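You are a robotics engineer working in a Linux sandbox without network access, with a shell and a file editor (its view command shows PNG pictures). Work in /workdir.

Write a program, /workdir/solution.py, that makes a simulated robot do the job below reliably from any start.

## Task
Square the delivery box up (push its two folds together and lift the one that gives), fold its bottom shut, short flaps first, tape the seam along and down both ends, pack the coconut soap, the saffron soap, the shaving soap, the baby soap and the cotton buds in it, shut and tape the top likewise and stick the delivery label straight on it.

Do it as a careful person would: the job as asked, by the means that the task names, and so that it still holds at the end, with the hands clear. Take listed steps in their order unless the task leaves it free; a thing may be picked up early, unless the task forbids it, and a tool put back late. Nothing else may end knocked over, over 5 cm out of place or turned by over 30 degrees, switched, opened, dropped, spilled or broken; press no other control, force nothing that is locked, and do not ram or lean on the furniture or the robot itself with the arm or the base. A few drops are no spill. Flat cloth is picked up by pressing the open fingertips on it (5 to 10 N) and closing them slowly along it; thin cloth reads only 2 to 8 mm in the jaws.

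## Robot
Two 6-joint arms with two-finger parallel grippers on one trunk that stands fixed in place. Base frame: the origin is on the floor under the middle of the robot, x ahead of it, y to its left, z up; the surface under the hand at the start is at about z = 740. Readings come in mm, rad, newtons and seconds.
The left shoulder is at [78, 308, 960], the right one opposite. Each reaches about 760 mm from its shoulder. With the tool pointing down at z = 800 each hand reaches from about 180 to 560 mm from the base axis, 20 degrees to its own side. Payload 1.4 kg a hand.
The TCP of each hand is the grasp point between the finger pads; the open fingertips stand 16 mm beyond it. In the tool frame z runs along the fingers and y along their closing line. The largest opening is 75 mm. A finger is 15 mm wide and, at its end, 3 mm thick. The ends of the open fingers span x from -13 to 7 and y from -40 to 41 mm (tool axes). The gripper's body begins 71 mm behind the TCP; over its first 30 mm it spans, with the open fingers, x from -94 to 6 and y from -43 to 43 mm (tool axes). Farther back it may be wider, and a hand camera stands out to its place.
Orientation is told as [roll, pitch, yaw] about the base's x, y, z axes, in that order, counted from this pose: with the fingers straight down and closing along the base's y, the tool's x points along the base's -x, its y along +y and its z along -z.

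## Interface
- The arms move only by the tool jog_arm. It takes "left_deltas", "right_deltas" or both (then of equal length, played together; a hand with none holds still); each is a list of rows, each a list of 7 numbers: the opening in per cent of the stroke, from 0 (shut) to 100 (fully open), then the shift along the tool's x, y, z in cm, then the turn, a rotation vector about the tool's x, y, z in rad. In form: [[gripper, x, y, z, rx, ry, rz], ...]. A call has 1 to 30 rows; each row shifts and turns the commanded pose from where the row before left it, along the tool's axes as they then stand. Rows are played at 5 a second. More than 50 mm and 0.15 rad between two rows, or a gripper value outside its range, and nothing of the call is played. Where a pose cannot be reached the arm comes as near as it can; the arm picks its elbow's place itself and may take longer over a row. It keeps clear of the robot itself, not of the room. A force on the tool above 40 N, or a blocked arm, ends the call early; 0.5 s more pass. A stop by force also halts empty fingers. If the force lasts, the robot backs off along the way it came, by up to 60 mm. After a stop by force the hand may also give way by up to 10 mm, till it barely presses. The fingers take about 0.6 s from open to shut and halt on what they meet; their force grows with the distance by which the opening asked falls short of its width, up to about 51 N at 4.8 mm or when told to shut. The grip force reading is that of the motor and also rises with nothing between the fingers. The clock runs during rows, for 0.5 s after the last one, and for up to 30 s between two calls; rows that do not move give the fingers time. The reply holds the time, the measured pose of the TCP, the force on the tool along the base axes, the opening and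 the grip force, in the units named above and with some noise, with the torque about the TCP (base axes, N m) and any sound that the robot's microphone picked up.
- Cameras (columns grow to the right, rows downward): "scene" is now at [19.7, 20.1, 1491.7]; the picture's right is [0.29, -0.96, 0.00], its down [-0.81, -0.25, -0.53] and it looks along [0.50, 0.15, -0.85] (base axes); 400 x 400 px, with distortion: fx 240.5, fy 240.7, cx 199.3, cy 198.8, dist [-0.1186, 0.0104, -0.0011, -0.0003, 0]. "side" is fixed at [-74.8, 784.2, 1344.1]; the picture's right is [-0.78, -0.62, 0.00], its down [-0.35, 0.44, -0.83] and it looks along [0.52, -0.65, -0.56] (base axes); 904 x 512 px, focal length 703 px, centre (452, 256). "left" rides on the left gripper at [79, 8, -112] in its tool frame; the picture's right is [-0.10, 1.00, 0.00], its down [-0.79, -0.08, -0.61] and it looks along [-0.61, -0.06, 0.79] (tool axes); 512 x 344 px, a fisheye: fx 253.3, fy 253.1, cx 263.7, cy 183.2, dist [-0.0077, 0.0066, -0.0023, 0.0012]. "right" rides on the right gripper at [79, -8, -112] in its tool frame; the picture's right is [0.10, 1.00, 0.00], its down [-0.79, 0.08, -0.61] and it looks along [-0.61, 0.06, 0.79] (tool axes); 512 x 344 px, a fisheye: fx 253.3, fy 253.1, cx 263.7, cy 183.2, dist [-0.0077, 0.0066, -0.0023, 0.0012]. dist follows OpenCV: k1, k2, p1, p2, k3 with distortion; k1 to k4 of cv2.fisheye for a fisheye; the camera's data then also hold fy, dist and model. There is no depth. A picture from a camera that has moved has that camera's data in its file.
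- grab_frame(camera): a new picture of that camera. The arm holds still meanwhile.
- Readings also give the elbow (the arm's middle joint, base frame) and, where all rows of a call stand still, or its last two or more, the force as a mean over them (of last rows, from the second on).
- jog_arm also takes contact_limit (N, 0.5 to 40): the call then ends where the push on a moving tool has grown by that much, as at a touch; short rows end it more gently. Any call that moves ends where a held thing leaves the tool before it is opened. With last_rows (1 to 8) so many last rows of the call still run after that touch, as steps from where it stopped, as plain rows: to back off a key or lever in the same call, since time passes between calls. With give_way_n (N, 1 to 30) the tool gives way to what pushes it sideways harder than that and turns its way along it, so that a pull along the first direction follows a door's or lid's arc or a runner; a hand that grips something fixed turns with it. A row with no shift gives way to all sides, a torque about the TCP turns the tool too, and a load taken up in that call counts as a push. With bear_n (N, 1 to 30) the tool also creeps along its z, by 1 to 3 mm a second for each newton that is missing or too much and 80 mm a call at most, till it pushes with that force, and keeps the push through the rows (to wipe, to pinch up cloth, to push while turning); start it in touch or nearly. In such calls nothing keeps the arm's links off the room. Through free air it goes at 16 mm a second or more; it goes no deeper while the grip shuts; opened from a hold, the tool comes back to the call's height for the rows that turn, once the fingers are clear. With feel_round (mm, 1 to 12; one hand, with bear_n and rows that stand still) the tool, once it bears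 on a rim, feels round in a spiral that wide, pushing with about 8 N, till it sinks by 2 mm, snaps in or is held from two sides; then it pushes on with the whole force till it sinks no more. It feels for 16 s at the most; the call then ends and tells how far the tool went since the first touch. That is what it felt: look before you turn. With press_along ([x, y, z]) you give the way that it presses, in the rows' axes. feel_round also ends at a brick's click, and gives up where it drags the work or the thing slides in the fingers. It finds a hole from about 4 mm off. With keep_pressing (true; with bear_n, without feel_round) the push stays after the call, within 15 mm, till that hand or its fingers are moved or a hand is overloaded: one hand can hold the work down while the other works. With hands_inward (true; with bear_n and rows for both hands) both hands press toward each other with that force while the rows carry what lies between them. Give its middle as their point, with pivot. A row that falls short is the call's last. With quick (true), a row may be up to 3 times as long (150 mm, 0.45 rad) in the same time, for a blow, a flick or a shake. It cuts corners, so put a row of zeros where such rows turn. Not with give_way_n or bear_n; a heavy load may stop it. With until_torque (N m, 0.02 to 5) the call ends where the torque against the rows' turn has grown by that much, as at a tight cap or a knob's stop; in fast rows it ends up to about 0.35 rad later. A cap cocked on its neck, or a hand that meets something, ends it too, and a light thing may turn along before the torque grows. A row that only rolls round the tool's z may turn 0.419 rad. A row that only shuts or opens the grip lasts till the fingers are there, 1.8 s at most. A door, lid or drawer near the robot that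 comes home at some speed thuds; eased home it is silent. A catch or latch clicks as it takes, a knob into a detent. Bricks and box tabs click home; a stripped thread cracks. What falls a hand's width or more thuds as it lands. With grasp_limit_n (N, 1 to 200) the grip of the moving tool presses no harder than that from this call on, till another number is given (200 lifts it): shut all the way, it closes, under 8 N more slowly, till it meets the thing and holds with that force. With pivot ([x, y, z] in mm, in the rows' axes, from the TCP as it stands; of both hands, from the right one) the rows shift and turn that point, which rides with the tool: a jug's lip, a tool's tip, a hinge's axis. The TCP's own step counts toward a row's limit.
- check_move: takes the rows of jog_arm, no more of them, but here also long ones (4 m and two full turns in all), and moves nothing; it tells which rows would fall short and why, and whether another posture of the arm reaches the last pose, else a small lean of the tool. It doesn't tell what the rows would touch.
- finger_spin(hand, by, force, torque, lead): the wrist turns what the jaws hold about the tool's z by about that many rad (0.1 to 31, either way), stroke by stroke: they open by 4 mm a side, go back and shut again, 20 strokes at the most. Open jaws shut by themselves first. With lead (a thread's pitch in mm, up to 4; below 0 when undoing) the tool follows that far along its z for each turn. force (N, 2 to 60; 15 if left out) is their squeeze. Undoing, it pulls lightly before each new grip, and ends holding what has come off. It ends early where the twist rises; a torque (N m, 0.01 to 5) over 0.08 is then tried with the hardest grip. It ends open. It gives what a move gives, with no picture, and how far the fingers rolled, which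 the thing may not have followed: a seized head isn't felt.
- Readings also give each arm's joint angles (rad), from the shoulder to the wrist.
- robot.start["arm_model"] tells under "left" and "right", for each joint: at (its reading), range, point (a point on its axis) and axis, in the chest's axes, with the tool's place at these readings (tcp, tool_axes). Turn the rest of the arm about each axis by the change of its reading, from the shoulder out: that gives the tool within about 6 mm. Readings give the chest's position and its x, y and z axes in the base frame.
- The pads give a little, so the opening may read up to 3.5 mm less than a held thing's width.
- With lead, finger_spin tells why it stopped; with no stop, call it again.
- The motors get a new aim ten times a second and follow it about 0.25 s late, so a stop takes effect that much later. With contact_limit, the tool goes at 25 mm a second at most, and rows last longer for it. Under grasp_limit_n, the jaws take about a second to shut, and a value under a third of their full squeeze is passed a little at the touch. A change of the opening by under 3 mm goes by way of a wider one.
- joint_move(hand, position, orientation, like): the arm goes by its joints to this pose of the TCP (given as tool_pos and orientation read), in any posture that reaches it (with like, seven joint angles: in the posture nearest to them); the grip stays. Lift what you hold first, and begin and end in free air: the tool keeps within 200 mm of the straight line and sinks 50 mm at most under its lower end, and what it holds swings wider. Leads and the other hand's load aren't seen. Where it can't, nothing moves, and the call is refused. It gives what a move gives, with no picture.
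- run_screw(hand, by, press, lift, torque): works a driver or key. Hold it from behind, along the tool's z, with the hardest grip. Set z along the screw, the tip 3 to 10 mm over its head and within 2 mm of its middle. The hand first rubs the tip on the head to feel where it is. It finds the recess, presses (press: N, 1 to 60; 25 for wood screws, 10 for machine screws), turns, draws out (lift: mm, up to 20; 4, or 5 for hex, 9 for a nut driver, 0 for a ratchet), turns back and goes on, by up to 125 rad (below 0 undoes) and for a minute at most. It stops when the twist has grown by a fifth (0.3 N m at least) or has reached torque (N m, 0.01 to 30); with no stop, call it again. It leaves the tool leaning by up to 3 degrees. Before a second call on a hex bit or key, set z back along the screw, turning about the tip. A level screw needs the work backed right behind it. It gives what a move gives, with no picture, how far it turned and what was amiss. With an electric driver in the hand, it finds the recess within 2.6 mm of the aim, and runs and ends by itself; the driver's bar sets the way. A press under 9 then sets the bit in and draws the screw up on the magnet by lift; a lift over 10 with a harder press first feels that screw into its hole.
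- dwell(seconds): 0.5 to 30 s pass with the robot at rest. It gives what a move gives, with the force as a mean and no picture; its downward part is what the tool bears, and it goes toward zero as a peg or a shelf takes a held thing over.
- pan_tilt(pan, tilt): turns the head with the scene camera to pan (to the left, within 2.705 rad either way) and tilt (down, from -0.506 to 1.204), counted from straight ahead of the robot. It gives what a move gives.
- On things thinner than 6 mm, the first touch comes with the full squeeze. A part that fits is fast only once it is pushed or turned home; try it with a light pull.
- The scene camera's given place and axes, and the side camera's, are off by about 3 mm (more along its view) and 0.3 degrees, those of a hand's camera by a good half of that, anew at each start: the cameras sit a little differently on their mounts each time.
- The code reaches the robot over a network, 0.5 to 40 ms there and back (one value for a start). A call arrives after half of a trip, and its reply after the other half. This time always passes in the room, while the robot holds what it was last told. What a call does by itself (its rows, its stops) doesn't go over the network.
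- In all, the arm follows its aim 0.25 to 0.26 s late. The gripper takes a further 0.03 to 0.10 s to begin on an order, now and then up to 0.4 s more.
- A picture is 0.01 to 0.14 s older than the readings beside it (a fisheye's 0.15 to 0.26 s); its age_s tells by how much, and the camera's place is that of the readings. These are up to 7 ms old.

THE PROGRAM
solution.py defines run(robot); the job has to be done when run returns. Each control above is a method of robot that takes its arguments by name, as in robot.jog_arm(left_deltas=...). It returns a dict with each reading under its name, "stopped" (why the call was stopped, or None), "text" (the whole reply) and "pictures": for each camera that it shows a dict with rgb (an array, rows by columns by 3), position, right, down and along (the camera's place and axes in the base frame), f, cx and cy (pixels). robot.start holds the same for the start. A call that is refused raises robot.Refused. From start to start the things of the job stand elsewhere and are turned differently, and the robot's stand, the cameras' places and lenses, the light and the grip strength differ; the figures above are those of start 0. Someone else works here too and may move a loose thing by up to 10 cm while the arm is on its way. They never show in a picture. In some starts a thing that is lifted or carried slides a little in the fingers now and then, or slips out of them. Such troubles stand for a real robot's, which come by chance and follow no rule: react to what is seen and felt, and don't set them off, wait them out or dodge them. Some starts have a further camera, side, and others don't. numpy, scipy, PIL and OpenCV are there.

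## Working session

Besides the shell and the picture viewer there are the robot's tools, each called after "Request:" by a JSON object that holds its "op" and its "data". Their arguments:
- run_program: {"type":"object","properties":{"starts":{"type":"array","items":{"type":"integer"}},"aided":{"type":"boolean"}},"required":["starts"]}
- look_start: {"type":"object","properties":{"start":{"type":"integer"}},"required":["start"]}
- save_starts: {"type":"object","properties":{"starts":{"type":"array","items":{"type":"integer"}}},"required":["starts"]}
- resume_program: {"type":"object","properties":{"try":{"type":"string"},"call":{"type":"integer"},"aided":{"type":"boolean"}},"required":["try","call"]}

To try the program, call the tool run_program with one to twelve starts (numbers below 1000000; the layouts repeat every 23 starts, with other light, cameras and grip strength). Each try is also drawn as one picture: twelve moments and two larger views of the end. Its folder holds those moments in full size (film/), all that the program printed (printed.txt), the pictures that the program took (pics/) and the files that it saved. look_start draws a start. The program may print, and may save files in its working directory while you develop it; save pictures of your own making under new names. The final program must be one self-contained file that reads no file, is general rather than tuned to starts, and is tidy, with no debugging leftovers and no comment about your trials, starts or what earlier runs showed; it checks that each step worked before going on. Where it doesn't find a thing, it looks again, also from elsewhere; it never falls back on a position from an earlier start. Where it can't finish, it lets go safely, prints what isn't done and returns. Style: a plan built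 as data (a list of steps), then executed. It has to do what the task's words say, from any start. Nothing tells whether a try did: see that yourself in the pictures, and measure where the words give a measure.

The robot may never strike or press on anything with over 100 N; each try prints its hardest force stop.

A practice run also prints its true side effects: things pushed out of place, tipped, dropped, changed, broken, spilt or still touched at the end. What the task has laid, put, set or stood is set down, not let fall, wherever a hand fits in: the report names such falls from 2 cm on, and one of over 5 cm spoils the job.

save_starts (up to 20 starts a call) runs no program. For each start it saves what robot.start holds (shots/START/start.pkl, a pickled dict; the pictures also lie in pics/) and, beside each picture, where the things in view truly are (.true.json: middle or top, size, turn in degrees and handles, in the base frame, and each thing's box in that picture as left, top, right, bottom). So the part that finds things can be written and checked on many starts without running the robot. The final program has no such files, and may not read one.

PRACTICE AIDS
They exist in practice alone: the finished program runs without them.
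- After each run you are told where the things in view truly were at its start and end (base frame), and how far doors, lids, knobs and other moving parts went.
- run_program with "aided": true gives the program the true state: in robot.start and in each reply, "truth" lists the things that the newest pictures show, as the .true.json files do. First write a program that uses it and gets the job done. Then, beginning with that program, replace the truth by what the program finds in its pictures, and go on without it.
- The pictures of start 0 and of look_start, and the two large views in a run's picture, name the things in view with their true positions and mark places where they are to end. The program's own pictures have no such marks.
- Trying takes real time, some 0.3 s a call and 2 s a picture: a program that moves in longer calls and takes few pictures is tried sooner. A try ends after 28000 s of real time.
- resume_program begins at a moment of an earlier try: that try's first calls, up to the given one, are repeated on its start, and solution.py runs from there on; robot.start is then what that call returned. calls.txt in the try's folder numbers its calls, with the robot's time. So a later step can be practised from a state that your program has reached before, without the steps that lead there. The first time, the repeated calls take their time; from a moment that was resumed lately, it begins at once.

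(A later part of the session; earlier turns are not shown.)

```bash
cd /workdir; cat src/a_geom.py src/b_model.py
```

```text
import contextlib
import math

import cv2
import numpy as np
from scipy import ndimage
from scipy.spatial.distance import cdist
from scipy.spatial.transform import Rotation

# ----------------------------------------------------------------------------------------------
# Geometry (mm and rad; poses are 4 x 4 matrices in the base frame)
# ----------------------------------------------------------------------------------------------

X, Y, Z = np.eye(3)
DEG = math.pi / 180
TABLE = 740.0
DOWN = np.diag([-1.0, 1.0, -1.0])


def vec(*values):
    return np.array(values, float)


def merit(option):
    return option[0]


def unit(v):
    v = np.asarray(v, float)
    return v / np.linalg.norm(v)


def rot(axis, angle):
    return cv2.Rodrigues(np.asarray(axis, float) * angle)[0]


def rotvec(R):
    return Rotation.from_matrix(R[:3, :3]).as_rotvec()


def pose(p=(0, 0, 0), R=None):
    T = np.eye(4)
    T[:3, 3] = p
    if R is not None:
        T[:3, :3] = R
    return T


def inv(T):
    return pose(-T[:3, :3].T @ T[:3, 3], T[:3, :3].T)


def apply(T, points):
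    return np.asarray(points, float) @ T[:3, :3].T + T[:3, 3]


def shifted(T, by):
    return pose(T[:3, 3] + by, T[:3, :3])


def turn_about(point, axis, angle):
    R = rot(axis, angle)
    return pose(point - R @ point, R)


def blend(A, B, s):
    turn = rotvec(A[:3, :3].T @ B[:3, :3])
    return pose(A[:3, 3] + s * (B[:3, 3] - A[:3, 3]), A[:3, :3] @ rot(turn, s))


def apart(A, B):
    """Distance and angle between two poses."""
    return np.linalg.norm(A[:3, 3] - B[:3, 3]), np.linalg.norm(rotvec(A[:3, :3].T @ B[:3, :3]))


def wrap(angle, period=2 * math.pi):
    return (angle + period / 2) % period - period / 2


def heading(v):
    return math.atan2(v[1], v[0])


def level(angle):
    return vec(math.cos(angle), math.sin(angle), 0)


def flat_pose(x, y, yaw, z=TABLE):
    return pose((x, y, z), rot(Z, yaw))


def tool_axes(fingers, closing):
    """Tool orientation from the fingers' direction and, roughly, their closing line."""
    z = unit(fingers)
    x = unit(np.cross(closing, z))
    return np.column_stack([x, np.cross(z, x), z])


def aimed(yaw, lean, roll=0.0):
    """Tool that leans from straight down toward the heading yaw and is rolled about its fingers."""
    return rot(Z, yaw) @ rot(Y, -lean) @ DOWN @ rot(Z, roll)


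# ----------------------------------------------------------------------------------------------
# Arm kinematics
# ----------------------------------------------------------------------------------------------

SIDE = {"left": 1, "right": -1}
JOINT_AXES = (Z, Y, Y, Y, Z, X)
JOINT_ZERO = vec(0, 0, math.pi / 2, 0, 0, 0)
LINKS = (vec(20, 0, 0), vec(0, 0, 264), vec(245, 0, 60), vec(74, 0, 0), vec(0, 0, 0), vec(166.3, 0, -44))
TOOL_IN_WRIST = np.column_stack([-Z, Y, X])
JOINT_LOW = vec(-2.58, -1.535, 0.035, -1.535, -1.535, -2.059)
JOINT_HIGH = vec(2.58, 2.059, 3.054, 1.535, 1.535, 2.059)


def arm_base(hand):
    return vec(60, 300 * SIDE[hand], 960)


def chain(hand, q):
    """Tool pose, and each joint's point, axis and link orientation."""
    p, R, points, axes, frames = arm_base(hand), np.eye(3), [], [], []
    for axis, angle, link in zip(JOINT_AXES, q - JOINT_ZERO, LINKS):
        points.append(p)
        axes.append(R @ axis)
        R = R @ rot(axis, angle)
        frames.append(R)
        p = p + R @ link
    return pose(p, R @ TOOL_IN_WRIST), np.array(points), np.array(axes), frames


def forward(hand, q):
    return chain(hand, q)[0]


def wrist_radius(postures):
    """How far the wrist stands out from the shoulder's upright axis."""
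    angles = np.cumsum(postures[:, 1:4] - JOINT_ZERO[1:4], axis=1)
    return LINKS[0][0] + np.cos(angles) @ np.array(LINKS)[1:4, 0] + np.sin(angles) @ np.array(LINKS)[1:4, 2]


def inverse(hand, T):
    """Joint angles for a tool pose, and their least margin to a limit (below 0: out of reach)."""
    R = T[:3, :3] @ TOOL_IN_WRIST.T
    wrist = T[:3, 3] - R @ LINKS[5] - arm_base(hand)
    q1 = heading(wrist)
    M = rot(Z, -q1) @ R
    pitch = math.atan2(-M[2, 0], M[0, 0])
    q5 = math.asin(max(-1.0, min(1.0, M[1, 0])))
    q6 = math.atan2(-M[1, 2], M[1, 1])
    out = math.hypot(wrist[0], wrist[1]) - LINKS[0][0] - LINKS[3][0] * math.cos(pitch)
    up = wrist[2] + LINKS[3][0] * math.sin(pitch)
    upper, fore, span = LINKS[1][2], math.hypot(LINKS[2][0], LINKS[2][2]), math.hypot(out, up)
    bend = math.acos(max(-1.0, min(1.0, (span ** 2 - upper ** 2 - fore ** 2) / (2 * upper * fore))))
    q2 = math.atan2(out, up) - math.atan2(fore * math.sin(bend), upper + fore * math.cos(bend))
    q3 = bend + math.atan2(LINKS[2][2], LINKS[2][0])
    q = vec(q1, q2, q3, wrap(pitch - q2 - q3 + math.pi / 2), q5, q6)
    margin = min((q - JOINT_LOW).min(), (JOINT_HIGH - q).min(), (upper + fore - 3 - span) / 100,
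                 (math.hypot(*wrist[:2]) - 80) / 100)
    return q, margin


# ----------------------------------------------------------------------------------------------
# Cameras
# ----------------------------------------------------------------------------------------------

class View:
    """A picture with its lens and its camera's pose."""

    def __init__(self, data):
        self.rgb = np.asarray(data["rgb"])
        self.height, self.width = self.rgb.shape[:2]
        axes = np.column_stack([data["right"], data["down"], data["along"]])
        self.pose = pose(data["position"], Rotation.from_matrix(axes).as_matrix())
        self.focal = vec(data["f"], data.get("fy", data["f"]))
        self.centre = vec(data["cx"], data["cy"])
        self.model = data.get("model", "pinhole")
        self.dist = np.asarray(data.get("dist", np.zeros(5)), float)
        self.hidden = None

    def _distort(self, x, y):
        k1, k2, p1, p2, k3 = self.dist
        r2 = x * x + y * y
        gain = 1 + r2 * (k1 + r2 * (k2 + r2 * k3))
        return (x * gain + 2 * p1 * x * y + p2 * (r2 + 2 * x * x),
                y * gain + p1 * (r2 + 2 * y * y) + 2 * p2 * x * y)

    def _fisheye_gain(self, angle):
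        a2 = angle * angle
        return 1 + a2 * (self.dist[0] + a2 * (self.dist[1] + a2 * (self.dist[2] + a2 * self.dist[3])))

    def pixels(self, local):
        """Pixels of points given in the camera's own frame."""
        x, y, z = local[..., 0], local[..., 1], local[..., 2]
        if self.model == "fisheye":
            r = np.maximum(np.hypot(x, y), 1e-9)
            angle = np.minimum(np.arctan2(r, z), 1.8)
            scale = angle * self._fisheye_gain(angle) / r
            u, v = x * scale, y * scale
        else:
            z = np.maximum(z, 1e-3)
            u, v = self._distort(np.clip(x / z, -3, 3), np.clip(y / z, -3, 3))
        return np.stack([u, v], -1) * self.focal + self.centre

    def project(self, points):
        return self.pixels(apply(inv(self.pose), points))

    def local_rays(self, pixels):
        n = (np.asarray(pixels, float) - self.centre) / self.focal
        u, v = n[..., 0], n[..., 1]
        if self.model == "fisheye":
            r = np.maximum(np.hypot(u, v), 1e-9)
            angle = r
            for _ in range(5):
                angle = r / self._fisheye_gain(angle)
            return np.stack([u / r * np.sin(angle), v / r * np.sin(angle), np.cos(angle)], -1)
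        x, y = u, v
        for _ in range(15):
            du, dv = self._distort(x, y)
            x, y = x + u - du, y + v - dv
        rays = np.stack([x, y, np.ones_like(x)], -1)
        return rays / np.linalg.norm(rays, axis=-1, keepdims=True)

    def rays(self, pixels):
        return self.local_rays(pixels) @ self.pose[:3, :3].T

    def on_level(self, pixels, z):
        """Where the pixels' rays meet the level plane at height z."""
        rays, eye = self.rays(pixels), self.pose[:3, 3]
        return eye + rays * ((z - eye[2]) / np.minimum(rays[..., 2:], -1e-6))

    def usable(self, pixels, border=3):
        u, v = pixels[..., 0], pixels[..., 1]
        ok = (u >= border) & (v >= border) & (u < self.width - 1 - border) & (v < self.height - 1 - border)
        if self.model == "fisheye":
            ok &= np.hypot(u - self.centre[0], v - self.centre[1]) < 1.03 * self.focal[0]
        if self.hidden is not None:
            ok &= ~self.hidden[np.where(ok, v, 0).astype(int), np.where(ok, u, 0).astype(int)]
        return ok
from a_geom import *

# ----------------------------------------------------------------------------------------------
# Shapes made of blocks: a block is a pair of its middle's pose and its half sizes
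# ----------------------------------------------------------------------------------------------

CARD = 3.6
LENGTH, WIDTH = 200.0, 140.0
HALF_HEIGHT = {"front": 50.6, "right": 47.0, "back": 50.6, "left": 47.0}
FLAP = 71.3
WALLS = ("front", "right", "back", "left")
BOTTOM, TOP = 1, -1
FLAPS = [(wall, end) for wall in WALLS for end in (BOTTOM, TOP)]
FLAT = 2.2 * DEG


def block(T, low, high):
    low, high = vec(*low), vec(*high)
    return T @ pose((low + high) / 2), np.abs(high - low) / 2


def placed(T, blocks):
    return [(T @ middle, half) for middle, half in blocks]


def disc(T, radius, low, high):
    side = radius * math.tan(math.pi / 12)
    return [block(T @ pose(R=rot(Z, k * math.pi / 6)), (-radius, -side, low), (radius, side, high)) for k in range(6)]


def lattice(blocks, spacing=15.0):
    """Points that fill the blocks."""
    return np.vstack([apply(T, np.stack(np.meshgrid(*[np.linspace(-h, h, int(2 * h / spacing) + 2) for h in half]), -1))
                     .reshape(-1, 3) for T, half in blocks])


def wall_frames(corner):
    """Each wall's inner face (x along it, y inward, z toward the bottom) about the box's middle."""
    along, across = X * LENGTH / 2, level(corner) * WIDTH / 2
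    return {"front": pose(-across), "right": pose(along, rot(Z, corner)),
            "back": pose(across, rot(Z, math.pi)), "left": pose(-along, rot(Z, corner + math.pi))}


def carton(T, corner=90 * DEG, flaps=None):
    """Blocks of the box at pose T; flaps maps (wall, end) to the inward fold."""
    blocks = {}
    for name, frame in wall_frames(corner).items():
        half, high = (LENGTH if name in ("front", "back") else WIDTH) / 2, HALF_HEIGHT[name]
        blocks[name] = block(T @ frame, (-half - 1, -CARD, -high), (half + 1, 0, high))
        for end in (BOTTOM, TOP):
            fold = (flaps or {}).get((name, end), 0.0)
            hinge = T @ frame @ pose((0, -CARD / 2, end * high), rot(X, -end * fold))
            blocks[name, end] = block(hinge, (2.3 - half, -CARD / 2, 0), (half - 2.3, CARD / 2, end * FLAP))
    return blocks


def ray_depths(blocks, eye, rays):
    """How far along each ray the nearest block is met (infinite where none is)."""
    nearest = np.full(rays.shape[:-1], np.inf)
    for T, half in blocks:
        origin = (eye - T[:3, 3]) @ T[:3, :3]
        slope = 1 / (rays @ T[:3, :3] + 1e-12)
        a, b = (-half - origin) * slope, (half - origin) * slope
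        enter, leave = np.minimum(a, b).max(-1), np.maximum(a, b).min(-1)
        nearest = np.where((enter < leave) & (enter > 0) & (enter < nearest), enter, nearest)
    return nearest


def sample(image, pixels):
    """The image's values at fractional pixels, for an array of any shape."""
    flat = pixels.reshape(-1, 2).astype(np.float32)
    count = len(flat)
    flat = np.pad(flat, ((0, 1000 - count % 1000), (0, 0))).reshape(-1, 1000, 2)
    values = cv2.remap(image, flat, None, cv2.INTER_LINEAR, borderMode=cv2.BORDER_REPLICATE)
    return values.reshape((-1,) + image.shape[2:])[:count].reshape(pixels.shape[:-1] + image.shape[2:])


class Outline:
    """Points on the visible rims of a shape, each tied to its block, with outward normals in the picture."""

    def __init__(self, view, blocks, screens=(), spacing=7.0):
        eye, owner, local, tangent = view.pose[:3, 3], [], [], []
        for index, (T, half) in enumerate(blocks):
            seen = (eye - T[:3, 3]) @ T[:3, :3]
            for a, b, c in ((0, 1, 2), (1, 2, 0), (2, 0, 1)):
                count = int(2 * half[a] / spacing)
                for sb, sc in ((1, 1), (1, -1), (-1, 1), (-1, -1)):
                    if count and (sb * seen[b] > half[b]) != (sc * seen[c] > half[c]):
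                        points = np.zeros((count, 3))
                        points[:, a] = (np.arange(count) + 0.5) * 2 / count - 1
                        points[:, b], points[:, c] = sb, sc
                        owner += [index] * count
                        local += list(points)
                        tangent += [T[:3, a]] * count
        self.owner, self.local = np.array(owner, int), np.reshape(local, (-1, 3))
        points = self.points(blocks)
        self.pixels = view.project(points)
        along = view.project(points + np.reshape(tangent, (-1, 3))) - self.pixels
        scale = np.linalg.norm(along, axis=1)
        self.normals = np.column_stack([along[:, 1], -along[:, 0]]) / np.maximum(scale, 1e-9)[:, None]
        inward = view.project(self.points(blocks, 0.99)) - self.pixels
        self.normals *= np.where((inward * self.normals).sum(1) > 0, -1, 1)[:, None]
        depth = np.linalg.norm(points - eye, axis=1)
        free = ray_depths(list(blocks) + list(screens), eye, (points - eye) / depth[:, None]) > depth - 0.5
        self.behind = ray_depths(blocks, eye, view.rays(self.pixels + 1.0 * self.normals)) - depth
        self.outer = np.isinf(self.behind)
        for out in (2.5, 4.0, 6.0):
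            self.outer &= np.isinf(ray_depths(blocks, eye, view.rays(self.pixels + out * self.normals)))
        self.keep(free & view.usable(self.pixels) & (scale * spacing > 1.0))

    def points(self, blocks, shrink=1.0):
        poses, halves = np.array([b[0] for b in blocks])[self.owner], np.array([b[1] for b in blocks])[self.owner]
        return np.einsum("nij,nj->ni", poses[:, :3, :3], self.local * halves * shrink) + poses[:, :3, 3]

    def keep(self, chosen):
        for name in ("owner", "local", "pixels", "normals", "behind", "outer"):
            setattr(self, name, getattr(self, name)[chosen])
        return self
```

```bash
cd /workdir; cat src/c_body.py src/d_rig.py
```

```text
from b_model import *

# ----------------------------------------------------------------------------------------------
# The arm as a set of balls, for keeping clear of things
# ----------------------------------------------------------------------------------------------


def beads(start, end, count):
    return np.linspace(start, end, count)


ARM_BALLS = {
    1: beads((0, 0, 60, 42), (0, 0, 264, 46), 5),
    2: beads((30, 0, 55, 42), (215, 0, 60, 34), 6),
    3: np.array([(0, 14, 0, 36), (0, -14, 0, 36), (35, 0, 55, 32), (74, 0, 48, 32), (74, 0, 72, 31),
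                 *[(*(vec(74, 0) + 16 * level(k * 60 * DEG)[:2]), 89, 15) for k in range(6)]]),
}
HAND_BALLS = np.vstack([
    beads((-44, 0, -118, 35), (-44, 0, -175, 36), 3),
    *[beads((x, -31, -86, 16), (x, 31, -86, 16), 4) for x in (-81, -56, -32, -7)],
    beads((0, 0, -130, 8), (64, 0, -124, 9), 5), (85, 8, -120, 17), (85, -8, -120, 17),
])
FINGER_BALLS = np.vstack([
    (-4, 0, 13, 3), (4, 0, 13, 3), (3, 1, 5, 4), (-7, 1, 5, 4), beads((2, 2, -4, 5), (-12, 2, -4, 5), 2),
    beads((1, 3, -15, 6), (-18, 3, -15, 6), 3), beads((0, 5, -28, 7), (-28, 5, -28, 7), 3),
    beads((-2, 8, -42, 9), (-41, 8, -42, 9), 3), beads((-5, 14, -59, 13), (-78, 14, -64, 13), 4),
])


def turns(axis, angles):
    K = np.cross(np.eye(3), axis)
    return np.eye(3) + np.sin(angles)[:, None, None] * K + (1 - np.cos(angles))[:, None, None] * (K @ K)


def hand_balls(gap, carried=None):
    """Balls of the gripper in the tool frame, the fingers first."""
    finger = FINGER_BALLS + (0, gap / 2, 0, 0)
    return np.vstack([finger, finger * (1, -1, 1, 1), HAND_BALLS] + ([] if carried is None else [carried]))


def arm_balls(hand, postures, tool_balls):
    """Centres (posture, ball, 3) and radii of the tool's and the links' balls."""
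    angles = np.atleast_2d(postures) - JOINT_ZERO
    p, R = np.tile(arm_base(hand), (len(angles), 1)), np.eye(3)
    centres = []
    for joint, (axis, link) in enumerate(zip(JOINT_AXES, LINKS)):
        R = R @ turns(axis, angles[:, joint])
        if joint in ARM_BALLS:
            centres.append(p[:, None] + ARM_BALLS[joint][:, :3] @ R.transpose(0, 2, 1))
        p = p + R @ link
    centres.insert(0, p[:, None] + tool_balls[:, :3] @ (R @ TOOL_IN_WRIST).transpose(0, 2, 1))
    return np.concatenate(centres, 1), np.concatenate([tool_balls[:, 3]] + [b[:, 3] for b in ARM_BALLS.values()])


def shoulder_distance(hand, elbows, points):
    """Distance from each posture's points to the arm's own shoulder and upper arm."""
    foot = arm_base(hand) - 20 * Z
    ways, along = points - foot, (elbows - foot)[:, None]
    share = np.clip((ways * along).sum(-1, keepdims=True) / (along ** 2).sum(-1, keepdims=True), 0, 1)
    return np.linalg.norm(ways - share * along, axis=-1) - 62


def block_distance(blocks, points):
    """Signed distance from each point to the nearest block."""
    nearest = np.full(points.shape[:-1], np.inf)
    for T, half in blocks:
        out = np.abs((points - T[:3, 3]) @ T[:3, :3]) - half
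        beyond = np.maximum(out, 0)
        distance = np.sqrt(np.einsum("...i,...i", beyond, beyond))
        inside = np.maximum(np.maximum(out[..., 0], out[..., 1]), out[..., 2])
        nearest = np.minimum(nearest, distance + np.minimum(inside, 0))
    return nearest
from c_body import *

# ----------------------------------------------------------------------------------------------
# Moving the soft arms
# ----------------------------------------------------------------------------------------------

TIP = vec(0, 0, 16)
STROKE = 75.0
SOFTNESS = 1 / vec(90, 90, 90, 10, 10, 9)
UNREAD_FLEX = vec(0.11, 0.11, 0.11, 0.035, 0.035, 0.035)
FRICTION = vec(0.6, 0.6, 0.6, 0.06, 0.06, 0.06)
FIRM, GENTLE = vec(7, 7, 7, 2.2, 2.2, 2), vec(2.2, 2.2, 2.2, 0.9, 0.9, 0.7)
MOST_LAG = vec(122, 0.48)
TALLEST = 185.0
FIXED = {
    "table": [block(np.eye(4), (0, -1500, 500), (1500, 1500, TABLE))],
    "trunk": [block(np.eye(4), (-75, -440, 790), (173, 440, 868)), block(np.eye(4), (-90, -50, 890), (15, 50, 1560))],
}


class Trouble(Exception):
    """A step did not go as it should."""


class Stopped(Trouble):
    """A move ended early."""


class Aim:
    """Where the tool is truly to be, and the force with which its point `at` is to push there."""

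    trim = np.zeros(6)

    def __init__(self, T, push=(0, 0, 0), at=TIP, trim=trim):
        self.pose, self.push, self.at, self.trim = T, np.asarray(push, float), at, trim

    def toward(self, other, s):
        return Aim(blend(self.pose, other.pose, s), self.push + s * (other.push - self.push),
                   other.at if other.push.any() else self.at, self.trim + s * (other.trim - self.trim))


def tip_at(point, R, push=(0, 0, 0)):
    return Aim(pose(point, R) @ pose(-TIP), push)


def droop(posture):
    """How far the hand's own weight bends the wrist beyond what its motors read."""
    pitch = posture[1] + posture[2] + posture[3] - math.pi / 2
    sideways = math.sin(pitch) * math.sin(posture[4])
    return vec(0, 0, 0, 0.42 * math.tanh(3 * math.cos(pitch)), -0.27 * math.tanh(3 * sideways), 0) * DEG


class Arm:
    """One arm: its errors, its load and what it was last told."""

    def __init__(self, hand, reply):
        self.hand = hand
        self.zeros, self.stand, self.camera_seat = np.zeros(6), np.eye(4), np.eye(4)
        self.weight, self.weight_at, self.carried = 0.0, np.zeros(3), None
        self.read(reply)
        self.command, self.opening, self.aim = self.reading, self.gap, Aim(self.reading)

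    def read(self, reply):
        turn = Rotation.from_euler("xyz", reply[self.hand + "_orientation"]).as_matrix()
        self.reading = pose(reply[self.hand + "_tool_pos"], turn @ DOWN)
        self.gap = min(STROKE, max(0.0, reply[self.hand + "_finger_gap"]))
        self.angles = [float(angle) for angle in reply[self.hand + "_joint angles"]]

    def carry(self, weight=0.0, at=(0, 0, 0), balls=None):
        self.weight, self.weight_at, self.carried = weight, vec(*at), balls

    def body(self, postures, gap=None, bare=False):
        balls = hand_balls(max(self.gap, self.opening) if gap is None else gap, None if bare else self.carried)
        centres, radii = arm_balls(self.hand, postures, balls)
        return apply(self.stand, centres), radii

    def posture_for(self, T):
        posture, margin = inverse(self.hand, inv(self.stand) @ T)
        return posture - droop(posture), margin

    def pose_for(self, posture):
        return self.stand @ forward(self.hand, posture + droop(posture))

    def lag(self):
        return inverse(self.hand, self.command)[0] - inverse(self.hand, self.reading)[0]

    def posture(self):
        return inverse(self.hand, self.reading)[0] + self.zeros - UNREAD_FLEX * self.lag()

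    def tool(self):
        return self.pose_for(self.posture())

    def tip(self):
        return apply(self.tool(), TIP)

    def shortfall(self):
        return apply(self.aim.pose, TIP) - self.tip()

    def levers(self, posture, at):
        """Joint torques for each newton along the base axes at a point of the tool."""
        T, points, axes, _ = chain(self.hand, posture)
        return np.cross(axes, apply(T, at) - points) / 1000

    def order(self, aim):
        """The command that brings the tool to the aim."""
        posture, margin = self.posture_for(aim.pose)
        if margin < -0.03:
            raise Trouble(f"the {self.hand} hand cannot reach {aim.pose[:3, 3].round()}")
        torque = aim.trim.copy()
        if aim.push.any():
            torque += self.levers(posture, aim.at) @ aim.push
        if self.weight:
            torque += self.levers(posture, self.weight_at)[:, 2] * self.weight
        told = posture - self.zeros + SOFTNESS * (1 + UNREAD_FLEX) * torque
        return forward(self.hand, np.clip(told, COMMAND_LOW, COMMAND_HIGH))

    def ease_of_pushing(self, aim):
        """A push is told as a pose beyond the aim, which must not lie too far off, nor in the robot's trunk."""
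        told = self.order(aim)
        centres, radii = arm_balls(self.hand, inverse(self.hand, told)[0], hand_balls(STROKE / 2))
        lag = vec(*apart(told, self.order(Aim(aim.pose)))) / (1 + UNREAD_FLEX.mean())
        return min(150 * (1 - (lag / MOST_LAG).max()), (block_distance(FIXED["trunk"], centres) - radii).min())

    def torques(self):
        """What the joints bear beyond the load, from how far they give way."""
        return self.lag() / SOFTNESS - self.levers(self.posture(), self.weight_at)[:, 2] * self.weight

    def push(self, at=TIP, along=None):
        """The likeliest force with which the tool pushes, mainly along a direction where one is known."""
        spread = 900 * np.eye(3) if along is None else 900 * np.outer(along, along) + 0.5 * np.eye(3)
        levers = self.levers(self.posture(), at)
        return spread @ levers.T @ np.linalg.solve(levers @ spread @ levers.T + np.diag(FRICTION ** 2), self.torques())

    def trimmed(self, aim, most):
        """The aim, with the torques added that now hold the tool off its course."""
        trim, pressing = self.torques(), aim if aim.push.any() else self.aim
        if pressing.push.any():
            along = unit(pressing.push)
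            trim = trim - self.levers(self.posture(), pressing.at) @ along * (self.push(pressing.at, along) @ along)
        return Aim(aim.pose, aim.push, aim.at, trim / max(1, np.abs(trim / most).max()))


COMMAND_LOW = np.maximum(JOINT_LOW + 0.004, vec(-9, -9, 0.3, -9, -9, -9))
COMMAND_HIGH = JOINT_HIGH - 0.004


class Rig:
    """The robot, with moves that keep clear of the known things."""

    def __init__(self, robot):
        self.robot = robot
        self.arms = {hand: Arm(hand, robot.start) for hand in SIDE}
        self.things = dict(FIXED)
        self.ground = None
        self.random = np.random.default_rng(0)

    def call(self, control, **arguments):
        reply = getattr(self.robot, control)(**arguments)
        if "t" in reply:
            for arm in self.arms.values():
                arm.read(reply)
        return reply

    def wait(self, seconds):
        self.call("dwell", seconds=seconds)

    def play(self, tracks, **options):
        """Plays, for each hand, a list of (aim, command) pairs, one to a row."""
        count = max(len(track) for track in tracks.values())
        for first in range(0, count, 30):
            rows = {}
            for hand, track in tracks.items():
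                arm, rows[hand + "_deltas"] = self.arms[hand], []
                for index in range(first, min(count, first + 30)):
                    arm.aim, command = track[min(index, len(track) - 1)]
                    change, arm.command = inv(arm.command) @ command, command
                    row = np.r_[100 * arm.opening / STROKE, change[:3, 3] / 10, rotvec(change)]
                    rows[hand + "_deltas"].append(row.tolist())
            reply = self.call("jog_arm", **rows, **options)
            if reply["stopped"] or "out of reach" in reply["text"]:
                for hand in tracks:
                    self._stay(hand)
                raise Stopped(reply["stopped"] or "a hand could not go all the way")

    def _stay(self, hand):
        """Makes the measured pose the commanded one, so that the next rows start from a known pose."""
        arm = self.arms[hand]
        arm.command = arm.reading
        turn = Rotation.from_matrix(arm.reading[:3, :3] @ DOWN).as_euler("xyz")
        with contextlib.suppress(self.robot.Refused):
            self.call("joint_move", hand=hand, position=arm.reading[:3, 3].tolist(), orientation=turn.tolist(), like=arm.angles)
        arm.aim = Aim(arm.tool())

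    def follow(self, step=10.0, turn=0.1, **ways):
        """Both hands go straight from aim to aim, in step with each other."""
        ways = {hand: [a if isinstance(a, Aim) else Aim(a) for a in (way if isinstance(way, list) else [way])]
                for hand, way in ways.items()}
        tracks = {hand: [(self.arms[hand].aim, self.arms[hand].command)] for hand in ways}
        for index in range(max(len(way) for way in ways.values())):
            legs = {hand: (tracks[hand][-1][0], way[min(index, len(way) - 1)]) for hand, way in ways.items()}
            rows = 1.0
            for hand, (start, end) in legs.items():
                far, wide = apart(start.pose, end.pose)
                told_far, told_wide = apart(tracks[hand][-1][1], self.arms[hand].order(end))
                rows = max(rows, far / step, wide / turn, told_far / max(step, 15), told_wide / 0.12)
            rows = math.ceil(rows - 0.05)
            for row in range(1, rows + 1):
                self._add_row(tracks, {hand: start.toward(end, row / rows) for hand, (start, end) in legs.items()})
        self.play({hand: track[1:] for hand, track in tracks.items()})

    def feel(self, step=6.0, most=FIRM, **aims):
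        """One short move that makes up for whatever held the hands back before it."""
        aims = {hand: aim if isinstance(aim, Aim) else Aim(aim) for hand, aim in aims.items()}
        self.follow(step, **{hand: self.arms[hand].trimmed(aim, most) for hand, aim in aims.items()})

    def arrive(self, step=8.0, within=1.2, **aims):
        """Goes straight to the aims, and makes up for the joints' friction till the fingertips are there."""
        self.follow(step, **aims)
        for _ in range(2):
            if any(np.linalg.norm(self.arms[hand].shortfall()) > within for hand in aims):
                self.feel(most=GENTLE, **aims)

    def _add_row(self, tracks, aims):
        orders = {hand: (tracks[hand][-1][1], self.arms[hand].order(aim)) for hand, aim in aims.items()}
        parts = int(max((vec(*apart(*pair)) / (48, 0.145)).max() for pair in orders.values())) + 1
        for hand, (before, after) in orders.items():
            tracks[hand] += [(aims[hand], blend(before, after, (part + 1) / parts)) for part in range(parts)]

    def open_to(self, **gaps):
        """Sets the openings that the fingers take on during the next move."""
        for hand, gap in gaps.items():
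            self.arms[hand].opening = gap

    def grip(self, limit=None, **gaps):
        self.open_to(**gaps)
        options = {} if limit is None else {"grasp_limit_n": limit}
        self.play({hand: [(self.arms[hand].aim, self.arms[hand].command)] for hand in gaps}, **options)

    def blocks(self, without=()):
        return [b for name, blocks in self.things.items() if name not in without for b in blocks]

    def clutter(self, points):
        """Distance to the things that are not the job's; till the bench is mapped, they may stand anywhere."""
        return self.ground.clutter(points) if self.ground else points[..., 2] - (TABLE + TALLEST)

    def other(self, hand):
        return self.arms["left" if hand == "right" else "right"]

    def room(self, hand, postures, blocks, beside=None, gap=None, touched=()):
        """Clearance of each ball in each posture; the fingers alone may meet the touched blocks."""
        centres, radii = self.arms[hand].body(postures, gap)
        room = np.minimum(block_distance(blocks, centres), self.clutter(centres))
        links = sum(len(balls) for balls in ARM_BALLS.values())
        room[:, :-links] = np.minimum(room[:, :-links], shoulder_distance(hand, centres[:, 4 - links], centres[:, :-links]))
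        if touched:
            rest = slice(2 * len(FINGER_BALLS), None)
            room[:, rest] = np.minimum(room[:, rest], block_distance(touched, centres[:, rest]) + 10)
        if beside is not None:
            distances = cdist(centres.reshape(-1, 3), beside[0].reshape(-1, 3)) - beside[1]
            room = np.minimum(room, distances.min(1).reshape(room.shape) - 10)
        return room - radii

    def ease(self, hand, poses, blocks, gap=None, beside=None, floor=-np.inf, touched=()):
        """How comfortably the poses are reached: the least of clearance (mm) and joint margin (0.01 rad)."""
        postures, worst = [], np.inf
        for T in poses:
            posture, margin = self.arms[hand].posture_for(T.pose if isinstance(T, Aim) else T)
            postures.append(posture)
            worst = min(worst, 100 * margin, 500 * margin - 4)
            if isinstance(T, Aim) and T.push.any() and margin > 0:
                worst = min(worst, self.arms[hand].ease_of_pushing(T))
            if worst <= floor:
                return worst
        return min(worst, self.room(hand, np.array(postures), blocks, beside, gap, touched).min())

    def route(self, hand, goal, beside, margin=18.0):
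        """Postures that lead to the goal clear of everything."""
        arm, blocks = self.arms[hand], self.blocks()
        ends = np.array([arm.posture_for(arm.aim.pose)[0], goal])
        end_room, end_centres = self.room(hand, ends, blocks, beside), arm.body(ends)[0]

        def free(a, b):
            postures = np.linspace(a, b, int(np.abs((b - a) * JOINT_SWEEP).sum() / 14) + 2)
            for some in (postures[2::5], postures):
                if len(some):
                    gone = np.linalg.norm(arm.body(some)[0][:, None] - end_centres, axis=-1)
                    needed = np.minimum(margin, (end_room - 3 + 0.12 * gone).min(1))
                    if wrist_radius(some).min() < 70 or (self.room(hand, some, blocks, beside) < needed).any():
                        return False
            return True

        path = self._search(*ends, free)
        if path is None:
            raise Trouble(f"no free way for the {hand} arm")
        for _ in range(25 if len(path) > 2 else 0):
            first, last = sorted(self.random.uniform(0, len(path) - 1, 2))
            a, b = (path[int(s)] + s % 1 * (path[int(s) + 1] - path[int(s)]) for s in (first, last))
            if int(first) < int(last) and free(a, b):
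                path = path[:int(first) + 1] + [a, b] + path[int(last) + 1:]
        return path

    def _search(self, start, goal, free):
        """Grows a tree of postures from either end till the two join."""
        if free(start, goal):
            return [start, goal]
        trees = [[[start]], [[goal]]]
        for attempt in range(1500):
            tree, facing = trees[attempt % 2], trees[1 - attempt % 2]
            spread = vec(0.4, 0.5, 0.5, 0.6, 0.5, 0.6) * self.random.uniform(0.2, 1 + attempt / 300)
            target = start + self.random.uniform() * (goal - start) + spread * self.random.normal(size=6)
            target = np.clip(target, COMMAND_LOW + 0.12, COMMAND_HIGH - 0.12)
            branch = min(tree, key=lambda path: np.linalg.norm((path[-1] - target) * JOINT_SWEEP))
            far = np.linalg.norm((branch[-1] - target) * JOINT_SWEEP)
            target = branch[-1] + (target - branch[-1]) * min(1, self.random.uniform(40, 250) / far)
            if free(branch[-1], target):
                tree.append(branch + [target])
                nearest = min(facing, key=lambda path: np.linalg.norm((path[-1] - target) * JOINT_SWEEP))
                if free(target, nearest[-1]):
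                    return (tree[-1] + nearest[::-1])[::1 - 2 * (attempt % 2)]
        return None

    def travel(self, step=40.0, **goals):
        """Takes the hands to their goals through free air, both at once where their ways are apart."""
        standing = {hand: arm.posture() for hand, arm in self.arms.items()}
        paths = {}
        for hand, goal in goals.items():
            arm, other = self.arms[hand], self.other(hand)
            posture, margin = arm.posture_for(goal.pose if isinstance(goal, Aim) else goal)
            if margin < -0.03:
                raise Trouble(f"the {hand} hand cannot reach its goal")
            paths[hand] = self._paced(arm, self.route(hand, posture, other.body(standing[other.hand])), step)
            standing[hand] = posture
        groups = [[hand] for hand in paths]
        if len(paths) == 2:
            rows = np.arange(max(len(path) for path in paths.values()))
            (a, ra), (b, rb) = (self.arms[h].body(p[np.minimum(rows, len(p) - 1)]) for h, p in paths.items())
            if min((cdist(p, q) - ra[:, None] - rb).min() for p, q in zip(a, b)) > 50:
                groups = [list(paths)]
        for group in groups:
            self.follow(48, 0.145, **{hand: [self.arms[hand].pose_for(q) for q in paths[hand]] for hand in group})

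    @staticmethod
    def _paced(arm, path, step):
        """One posture for each row along the path, with a gentle start and end."""
        fine = np.vstack([np.linspace(a, b, 12, endpoint=False) for a, b in zip(path, path[1:])] + [path[-1]])
        poses = [arm.pose_for(q) for q in fine]
        costs = [max(vec(*apart(a, b)) / (step, 0.12 * step / 40)) for a, b in zip(poses, poses[1:])]
        costs = np.r_[0, np.cumsum(np.maximum(costs, np.abs(np.diff(fine, axis=0)).max(1) / 0.2))]
        speeds = np.r_[0.5, np.ones(math.ceil(max(0, costs[-1] - 1.4))), 0.6, 0.3]
        marks = np.cumsum(speeds) / speeds.sum() * costs[-1]
        return np.column_stack([np.interp(marks, costs, joint) for joint in fine.T])


JOINT_SWEEP = vec(450, 450, 400, 250, 180, 100)


def best_choice(score, low, high, seeds=(), tries=400, enough=np.inf):
    """The values between low and high that score best: a random search that narrows round the leaders."""
    random, low, high = np.random.default_rng(0), vec(*low), vec(*high)
    leaders = []
    for attempt in range(tries):
        if attempt < len(seeds):
            values = np.clip(seeds[attempt], low, high)
        elif attempt < tries // 4:
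            values = random.uniform(low, high)
        else:
            left = 1 - attempt / tries
            parent = leaders[int(random.uniform() * left * len(leaders))][1]
            spread = (high - low) * (0.03 + 0.25 * left) * random.uniform(0.2, 1)
            values = np.clip(parent + spread * random.normal(size=len(low)) * (random.uniform(size=len(low)) < 0.6), low, high)
        floor = leaders[-1][0] if len(leaders) == 8 else -np.inf
        leaders = sorted(leaders + [(score(values, floor), values)], key=lambda leader: -leader[0])[:8]
        if leaders[0][0] >= enough:
            break
    return leaders[0]
```

```bash
cd /workdir; cat src/e_sight.py src/f_things.py
```

```text
from d_rig import *

# ----------------------------------------------------------------------------------------------
# Finding shapes in pictures
# ----------------------------------------------------------------------------------------------

# Ranges of warmth, greenness and lightness (logarithmic), counted from the bench's own colour.
COLOURS = {
    "bench": ((-0.07, 0.065), (-0.04, 0.04), (-0.85, 0.4)),
    "card": ((0.42, 1.5), (-0.03, 0.22), (-1.5, 0.5)),
    "white": ((0.13, 0.42), (-0.045, 0.05), (-0.35, 1.2)),
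    "red": ((0.55, 2.0), (-0.8, -0.1), (-1.5, 0.4)),
    "charcoal": ((0.055, 0.28), (-0.045, 0.045), (-1.7, -0.27)),
    "blue": ((-0.5, -0.075), (-0.04, 0.07), (-0.9, 0.7)),
    "green": ((-0.12, 0.4), (0.17, 0.7), (-1.2, 0.4)),
}
SOFT_EDGE = vec(0.05, 0.03, 0.14)
CAMERA_MOUNT = {hand: pose((79, 8 * s, -112), tool_axes((-0.61, -0.06 * s, 0.79), (-0.79, -0.08 * s, -0.61)))
                for hand, s in SIDE.items()}


class Sight(View):
    """A view with its colours, and with the parts that the robot itself hides."""

    def __init__(self, data, rig, camera, bench=None):
        super().__init__(data)
        self.camera, self.likenesses = camera, {}
        if camera in SIDE:
            arm = rig.arms[camera]
            self.angles, self.mount = arm.posture() - arm.zeros, inv(arm.reading) @ self.pose
            self.pose = arm.tool() @ self.mount @ arm.camera_seat
        self.grid = np.dstack(np.meshgrid(np.arange(1.5, self.width, 4), np.arange(1.5, self.height, 4)))
        eye, rays = self.pose[:3, 3], self.rays(self.grid)
        palms = [block(arm.tool(), (-94, -46, -100), (6, 46, -61)) for arm in rig.arms.values()]
        hidden = np.isfinite(ray_depths(FIXED["trunk"] + palms, eye, rays))
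        for hand, arm in rig.arms.items():
            centres, radii = arm.body(arm.posture(), arm.gap, bare=True)
            ways = centres[0] - eye
            square = (ways ** 2).sum(1) - (radii + (2 if hand == camera else 8)) ** 2
            seen = np.linalg.norm(ways, axis=1) > 55
            hidden |= (rays @ ways[seen].T > np.sqrt(square[seen])).any(-1)
        self.hidden = self._full_size(hidden)
        light = np.log(cv2.GaussianBlur(self.rgb.astype(np.float32), (0, 0), 0.8) + 10)
        red, green, blue = light[..., 0], light[..., 1], light[..., 2]
        tints = np.dstack([red - blue, green - (red + blue) / 2, light.mean(2)])
        ahead = np.abs(self.on_level(self.grid, TABLE)[..., :2] - (520, 100)) < (330, 520)
        self.bench = self._bench_colour(sample(tints, self.grid)[ahead.all(-1) & self.usable(self.grid)], bench)
        self.tints = tints - self.bench.astype(np.float32)

    @staticmethod
    def _bench_colour(tints, known):
        """The commonest colour among the bluest pixels, or near the colour known from before."""
        colour = np.median(tints[tints[:, 0] <= np.percentile(tints[:, 0], 20)], 0) if known is None else known
        for _ in range(4):
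            near = (np.abs(tints - colour) < (0.1, 0.06, 0.45)).all(1)
            if near.sum() > 150:
                colour = np.median(tints[near], 0)
        return colour

    def _full_size(self, coarse):
        return cv2.resize(coarse.astype(np.float32), (self.width, self.height)) > 0.1

    def covered(self, blocks):
        return self._full_size(np.isfinite(ray_depths(blocks, self.pose[:3, 3], self.rays(self.grid))))

    def likeness(self, colour):
        """How much each pixel looks like the colour, from 0 to 1."""
        if colour not in self.likenesses:
            low, high = np.transpose(COLOURS[colour])
            depth = np.minimum(self.tints - low, high - self.tints) / SOFT_EDGE
            self.likenesses[colour] = np.clip(depth.min(-1) + 0.5, 0, 1).astype(np.float32)
        return self.likenesses[colour]

    def edges(self, outline, colour, reach):
        """Keeps the outline's points that have an edge of the colour within reach, and moves them onto it."""
        steps = np.arange(-reach - 3, reach + 3.01, 0.25)
        pixels = outline.pixels[:, None] + steps[:, None] * outline.normals[:, None]
        slope = ndimage.gaussian_filter1d(sample(self.rgb.astype(np.float32), pixels), 3, axis=1, order=1)
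        like = ndimage.uniform_filter1d(sample(self.likeness(colour), pixels), 7, axis=1)
        usable = self.usable(pixels)
        strength = (np.linalg.norm(slope[:, 12:-12], axis=-1) * (like[:, 2:-22] - 0.7 * like[:, 22:-2])
                    * usable[:, :-24] * usable[:, 24:])
        best = strength.argmax(1)
        outline.pixels = pixels[np.arange(len(best)), best + 12]
        return outline.keep((strength.max(1, initial=0) > 0.6) & (best > 0) & (best < strength.shape[1] - 1))


def settle(views, shape, values, spread, colour, screens=(), reaches=(6, 3, 2), cameras=None):
    """The values that lay the shape's outline on the edges seen, and the share of the outline that lies on one."""
    start = values = np.array(values, float)
    for reach in reaches:
        for view, T in zip(views, cameras(values) if cameras else ()):
            view.pose = T
        outlines = [Outline(view, shape(values), screens) for view in views]
        total = sum(outline.outer.sum() for outline in outlines)
        outlines = [view.edges(o.keep(o.outer), colour, reach) for view, o in zip(views, outlines)]

        def misses(scaled):
            trial = start + scaled * spread
            blocks, poses = shape(trial), cameras(trial) if cameras else [view.pose for view in views]
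            return np.concatenate([((view.pixels(apply(inv(T), o.points(blocks))) - o.pixels) * o.normals).sum(1)
                                   for view, T, o in zip(views, poses, outlines)])

        scaled = robust_fit(misses, (values - start) / spread, reach / 4)
        values = start + scaled * spread
    for view, T in zip(views, cameras(values) if cameras else ()):
        view.pose = T
    return values, (np.abs(misses(scaled)) < 1.5).sum() / max(total, 12)


def robust_fit(misses, scaled, scale, rounds=3):
    """Least squares that heed far misses little and keep the scaled values near zero."""
    for _ in range(rounds):
        now = misses(scaled)
        slopes = np.column_stack([(misses(scaled + 1e-3 * step) - now) / 1e-3 for step in np.eye(len(scaled))])
        change = np.zeros(len(scaled))
        for width in (4, 2, 1, 1, 1):
            weighted = slopes.T / (1 + ((now + slopes @ change) / (width * scale)) ** 2)
            change = -np.linalg.solve(weighted @ slopes + np.eye(len(scaled)), weighted @ now + scaled)
        scaled = scaled + change
    return scaled


def contrast(views, blocks, colour, screens=(), shifts=np.zeros((1, 3))):
    """For each shift of the shape, how much more of the colour lies just inside its outline than just outside."""
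    total, count = np.zeros(len(shifts)), np.zeros(len(shifts))
    for view in views:
        outline = Outline(view, blocks, screens, 10.0)
        outline.keep(outline.outer)
        points = outline.points(blocks)
        pixels = view.project(points + shifts[:, None])
        width = np.maximum(5 * view.focal[0] / np.linalg.norm(points - view.pose[:3, 3], axis=1), 2)[:, None]
        inside, outside = pixels - width * outline.normals, pixels + width * outline.normals
        seen, like = view.usable(inside) & view.usable(outside), view.likeness(colour)
        total += ((sample(like, inside) - 0.7 * sample(like, outside)) * seen).sum(1)
        count += seen.sum(1)
    return total / (np.maximum(count, 0.6 * count.max()) + 3)


def rim_share(views, part, screens):
    """The share of a block's visible rim that lies on lines in the pictures."""
    shown = []
    for view in views:
        outline = Outline(view, [part], screens, 6.0)
        across = sample(view.tints[..., 2], outline.pixels[:, None] + np.arange(-2, 2.1)[:, None] * outline.normals[:, None])
        shown += list(np.minimum(1, np.ptp(across, axis=1) / 0.15))
    return sum(shown) / (len(shown) + 20)


def search(views, shape, seeds, colour, screens=(), within=18, step=6):
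    """The best of the seeds (x, y and further values of the shape) when each may shift within so many mm."""
    offsets = np.arange(-within, within + 1, step)
    shifts = np.array([(x, y, 0) for x in offsets for y in offsets], float)
    best = -np.inf, None
    for seed in seeds:
        scores = contrast(views, shape(seed), colour, screens, shifts)
        if scores.max() > best[0]:
            best = scores.max(), np.r_[seed[:2] + shifts[scores.argmax(), :2], seed[2:]]
    return best


CELL = 5.0
FLOOR = np.dstack(np.meshgrid(np.arange(80, 1000, CELL), np.arange(-650, 800, CELL), [TABLE], indexing="ij"))


def on_floor(values, points):
    """A floor map's values under the points."""
    return ndimage.map_coordinates(values, np.moveaxis(points - FLOOR[0, 0], -1, 0)[:2] / CELL, order=1, mode="nearest")


def patches(views, colour, height, size, count, where):
    """The places on the bench where the views agree most that a patch of the colour lies at this height."""
    total, seen = np.zeros(FLOOR.shape[:2]), 0.3
    for view in views:
        pixels = view.project(FLOOR + Z * height)
        usable = view.usable(pixels)
        total, seen = total + sample(view.likeness(colour), pixels) * usable, seen + usable
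    share = (total / seen) ** 2 * where
    narrow, wide = (ndimage.gaussian_filter(share, width / CELL, mode="constant") for width in (size / 3, size))
    share = narrow - 1.4 * wide
    peaks = (share == ndimage.maximum_filter(share, int(size / CELL) | 1)) & (share > 0)
    return FLOOR[peaks][np.argsort(-share[peaks])[:count], :2]


def swing_onto(view, blocks, colour):
    """Points of the outline and the pixels where they show, for a camera that may be turned by some degrees."""
    outline = Outline(view, blocks, spacing=14.0)
    outline.keep(outline.outer)
    angles = np.arange(-7, 7.1, 0.8) * DEG
    swings = Rotation.from_rotvec([(a, b, c) for a in angles for b in angles for c in angles[1::3]]).as_matrix()
    like = cv2.GaussianBlur(view.likeness(colour), (0, 0), 2)
    inside, outside = (sample(like, view.pixels(view.local_rays(outline.pixels + out * outline.normals) @ swings))
                       for out in (-4, 4))
    return outline.points(blocks), view.pixels(view.local_rays(outline.pixels) @ swings[(inside - outside).sum(1).argmax()])


def calibrate(arm, views, blocks):
    """Finds the arm's joint zeros, its stand and its camera's seat from that camera's views of the flat box."""
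    usual = np.r_[vec(0, 1.3, -0.45, 0, 0, 0) * DEG, 0, 0, 0, 0, -DEG, np.zeros(6)]
    spread = np.r_[vec(0.6, 0.5, 0.5, 3, 2, 4) * DEG, 12, 8, 4, vec(0.4, 0.4) * DEG, 1, 1, 2, np.full(3, 0.2 * DEG)] / 3
    base = pose(arm_base(arm.hand))

    def cameras(values):
        arm.zeros, arm.stand = values[:6], base @ pose(values[6:9], rot((*values[9:11], 0), 1)) @ inv(base)
        arm.camera_seat = pose(values[11:14], rot(values[14:], 1))
        return [arm.pose_for(view.angles + arm.zeros) @ view.mount @ arm.camera_seat for view in views]

    rough = [swing_onto(view, blocks, "card") for view in views]

    def misses(scaled):
        return np.concatenate([(view.pixels(apply(inv(T), points)) - pixels).ravel() / 50
                               for view, T, (points, pixels) in zip(views, cameras(usual + scaled * spread), rough)])

    values = usual + robust_fit(misses, np.zeros(len(usual)), 0.1) * spread
    return settle(views, lambda _: blocks, values, spread, "card", reaches=(14, 9, 6, 4, 3, 2.5), cameras=cameras)[1]
from e_sight import *

# ----------------------------------------------------------------------------------------------
# The things of the job, and the bench round them
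# ----------------------------------------------------------------------------------------------

HERE = np.eye(4)
LYING = pose((0, 0, 6.3), np.column_stack([-Y, Z, -X]))
GOODS = {
    "coconut soap": ("white", (76, 30, 52)),
    "saffron soap": ("red", (76, 30, 52)),
    "shaving soap": ("charcoal", (56, 34, 40)),
    "baby soap": ("blue", (70, 28, 48)),
    "cotton buds": ("green", (80, 36, 44)),
}
LABEL = [block(HERE, (-45, -29, -0.1), (45, 29, 0.1))]
LABEL_ON_FEEDER = pose((0, 0, 75))
GUN_LYING = pose((0, 0, 29))
GUN_RED = [block(HERE, (-151, -27.5, -14), (-20, -7.5, 14.5))] + disc(pose((38, 8, 0)), 36.5, 24.5, 25.5)
GUN_SOLID = [block(HERE, (-152, -29, -15), (-19, -6, 15)), block(HERE, (-17, -32, -29), (93, 38, 27)),
             block(HERE, (8, -47, -29), (68, 63, 27)), block(HERE, (90, -63, -29), (154, -15, 27))]


class Kind:
    """A thing that stands on the bench: what shows of it in its colour, and what it fills."""

    def __init__(self, colour, seen, yaws, solid=None, patch=None, size=None):
        self.colour, self.seen, self.yaws, self.solid = colour, seen, yaws, solid or seen
        self.patch = seen[0][0][:3, 3] if patch is None else vec(*patch)
        self.size = size or seen[0][1][:2].sum()

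    def shape(self, values):
        return placed(flat_pose(*values), self.seen)

    def refine(self, views, T, screens=(), reaches=(6, 3, 2)):
        """The pose near T that fits the views, and how well it does (0 to 1)."""
        start = (*T[:2, 3], heading(T[:3, 0]))
        values, share = settle(views, self.shape, start, vec(10, 10, 0.2), self.colour, screens, reaches)
        return flat_pose(*values), (share + contrast(views, self.shape(values), self.colour, screens)[0]) / 2

    def find(self, views, screens=(), where=True, count=6):
        """The pose that fits the views best of all on the given part of the bench, and how well it does."""
        results = [(HERE, 0.0)]
        for place in patches(views, self.colour, self.patch[2], self.size, count, where):
            seeing = nearest_views(views, vec(*place, TABLE + self.patch[2]), screens)[:4] or views[:1]
            seeds = [np.r_[place - (rot(Z, yaw * DEG) @ self.patch)[:2], yaw * DEG] for yaw in self.yaws]
            _, values = search(seeing[:3], self.shape, seeds, self.colour, screens, 6 * max(5, round(self.size / 20)))
            T, score = self.refine(seeing, flat_pose(*values), screens)
            if nearest_views(seeing, apply(T, self.patch), screens):
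                results.append((T, score))
            if results[-1][1] > 0.72:
                break
        return max(results, key=lambda result: result[1])


def nearest_views(views, point, screens):
    """The views that show the point, the nearest first."""
    def distance(view):
        way = point - view.pose[:3, 3]
        far = np.linalg.norm(way)
        shown = view.usable(view.project(point), 25) and ray_depths(screens, view.pose[:3, 3], way / far) > far
        return far if shown else np.inf

    return sorted((view for view in views if distance(view) < np.inf), key=distance)


def packet(colour, size, base=0.0):
    return Kind(colour, [(pose((0, 0, base + size[2] / 2)), vec(*size) / 2)], range(0, 180, 15))


BOARD_FACE = block(pose(R=rot(Y, 31 * DEG)), (0, -210, 0), (3, 210, 300))
BOARD_HEM = block(pose(R=rot(Y, 31 * DEG)), (0, -210, 0), (3, 210, 110))
FEEDER = [block(HERE, (-12, -60, 0), (97, 60, 75)), block(HERE, (-21, -50, 69), (-12, 50, 75))]
KINDS = {
    "box": Kind("card", list(carton(LYING, FLAT).values()), range(-42, 43, 6),
                [block(HERE, (-122, -171, 0), (122, 171, 13))], (0, 0, 10), 200),
    "board": Kind("white", [BOARD_HEM], range(-15, 16, 3), [BOARD_FACE, block(HERE, (15, -210, 0), (170, 210, 6))], size=420),
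    "feeder": Kind("white", placed(LABEL_ON_FEEDER, LABEL), range(-48, 49, 8), FEEDER + placed(LABEL_ON_FEEDER, LABEL)),
    "gun": Kind("red", placed(GUN_LYING, GUN_RED), range(-130, -20, 6), placed(GUN_LYING, GUN_SOLID), (38, 8, 54), 72),
    "label": Kind("white", LABEL, range(0, 180, 10)),
    **{name: packet(*looks) for name, looks in GOODS.items()},
}


class Ground:
    """The bench's extent, and the distance to whatever stands on it besides the known things."""

    LOW, BROAD = 45.0, 19.0

    def __init__(self, views):
        self.bare = np.zeros(FLOOR.shape[:2], bool)
        for view in views:
            bench = ndimage.binary_opening(view.likeness("bench") > 0.5, np.ones((3, 3))).astype(np.float32)
            self.bare |= self._seen(view) & (sample(bench, view.project(FLOOR)) > 0.9)
        broad = ndimage.binary_opening(self.bare, np.ones((5, 5)))
        labels, _ = ndimage.label(ndimage.binary_dilation(broad, iterations=14))
        cells = FLOOR[broad & (labels == np.bincount(labels[labels > 0]).argmax())][:, :2]
        frame = flat_pose(0, 0, wrap(cv2.minAreaRect(cells.astype(np.float32))[2] * DEG, math.pi / 2))
        low, high = np.percentile(cells @ frame[:2, :2], (0.3, 99.7), axis=0)
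        self.bench = block(frame, (*low, -500), (*high, 500))
        self.beyond = [block(frame, (low[0], low[1] - 900, 0), (high[0], low[1] - 25, 50)),
                       block(frame, (high[0] + 10, -1500, 0), (high[0] + 300, 1500, 900))]
        self.distances = self.litter_map = None

    @staticmethod
    def _seen(view):
        steep = np.linalg.norm(FLOOR - view.pose[:3, 3], axis=-1) < 2.4 * (view.pose[2, 3] - TABLE)
        return steep & view.usable(view.project(FLOOR))

    def map_clutter(self, views, known):
        """Whatever covers the bench is taken to be low, or tall where its foot is broad."""
        covered = np.zeros(FLOOR.shape[:2], bool)
        for view in views:
            behind = view.covered([(T, half + 7) for T, half in known]).astype(np.float32)
            covered |= self._seen(view) & (sample(behind, view.project(FLOOR)) < 0.5)
        covered &= ~self.bare & (self.inside(FLOOR) > 14) & (block_distance(known, FLOOR) > 8)
        depth = CELL * ndimage.distance_transform_edt(ndimage.binary_opening(covered, np.ones((2, 2))))
        top = np.select([depth > self.BROAD, depth > 0], [TALLEST, self.LOW], -1.0)
        filled = ndimage.maximum_filter(top, 2)[::2, ::2, None] >= np.arange(0, 320, 10.0)
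        self.distances = np.minimum(10 * ndimage.distance_transform_edt(~filled), 500) - 5

    def map_litter(self, view, known):
        """Thin things show only as specks; the bench between specks that lie close together is not free."""
        odd = np.abs(view.tints - ndimage.median_filter(view.tints, (9, 9, 1))).max(-1) > 0.07
        odd &= ~view.covered([(T, half + 12) for T, half in known])
        specks = self._seen(view) & (sample(odd.astype(np.float32), view.project(FLOOR)) > 0.3) & (self.inside(FLOOR) > 30)
        far = CELL * ndimage.distance_transform_edt(~specks)
        self.litter_map = np.where(far > 80, far, 80 - CELL * ndimage.distance_transform_edt(far <= 80))

    def litter(self, points):
        return on_floor(self.litter_map, points)

    def clutter(self, points):
        index = np.moveaxis(points - FLOOR[0, 0], -1, 0) / 10
        return ndimage.map_coordinates(self.distances, index, order=1, mode="nearest")

    def inside(self, points):
        return -block_distance([self.bench], points)
```

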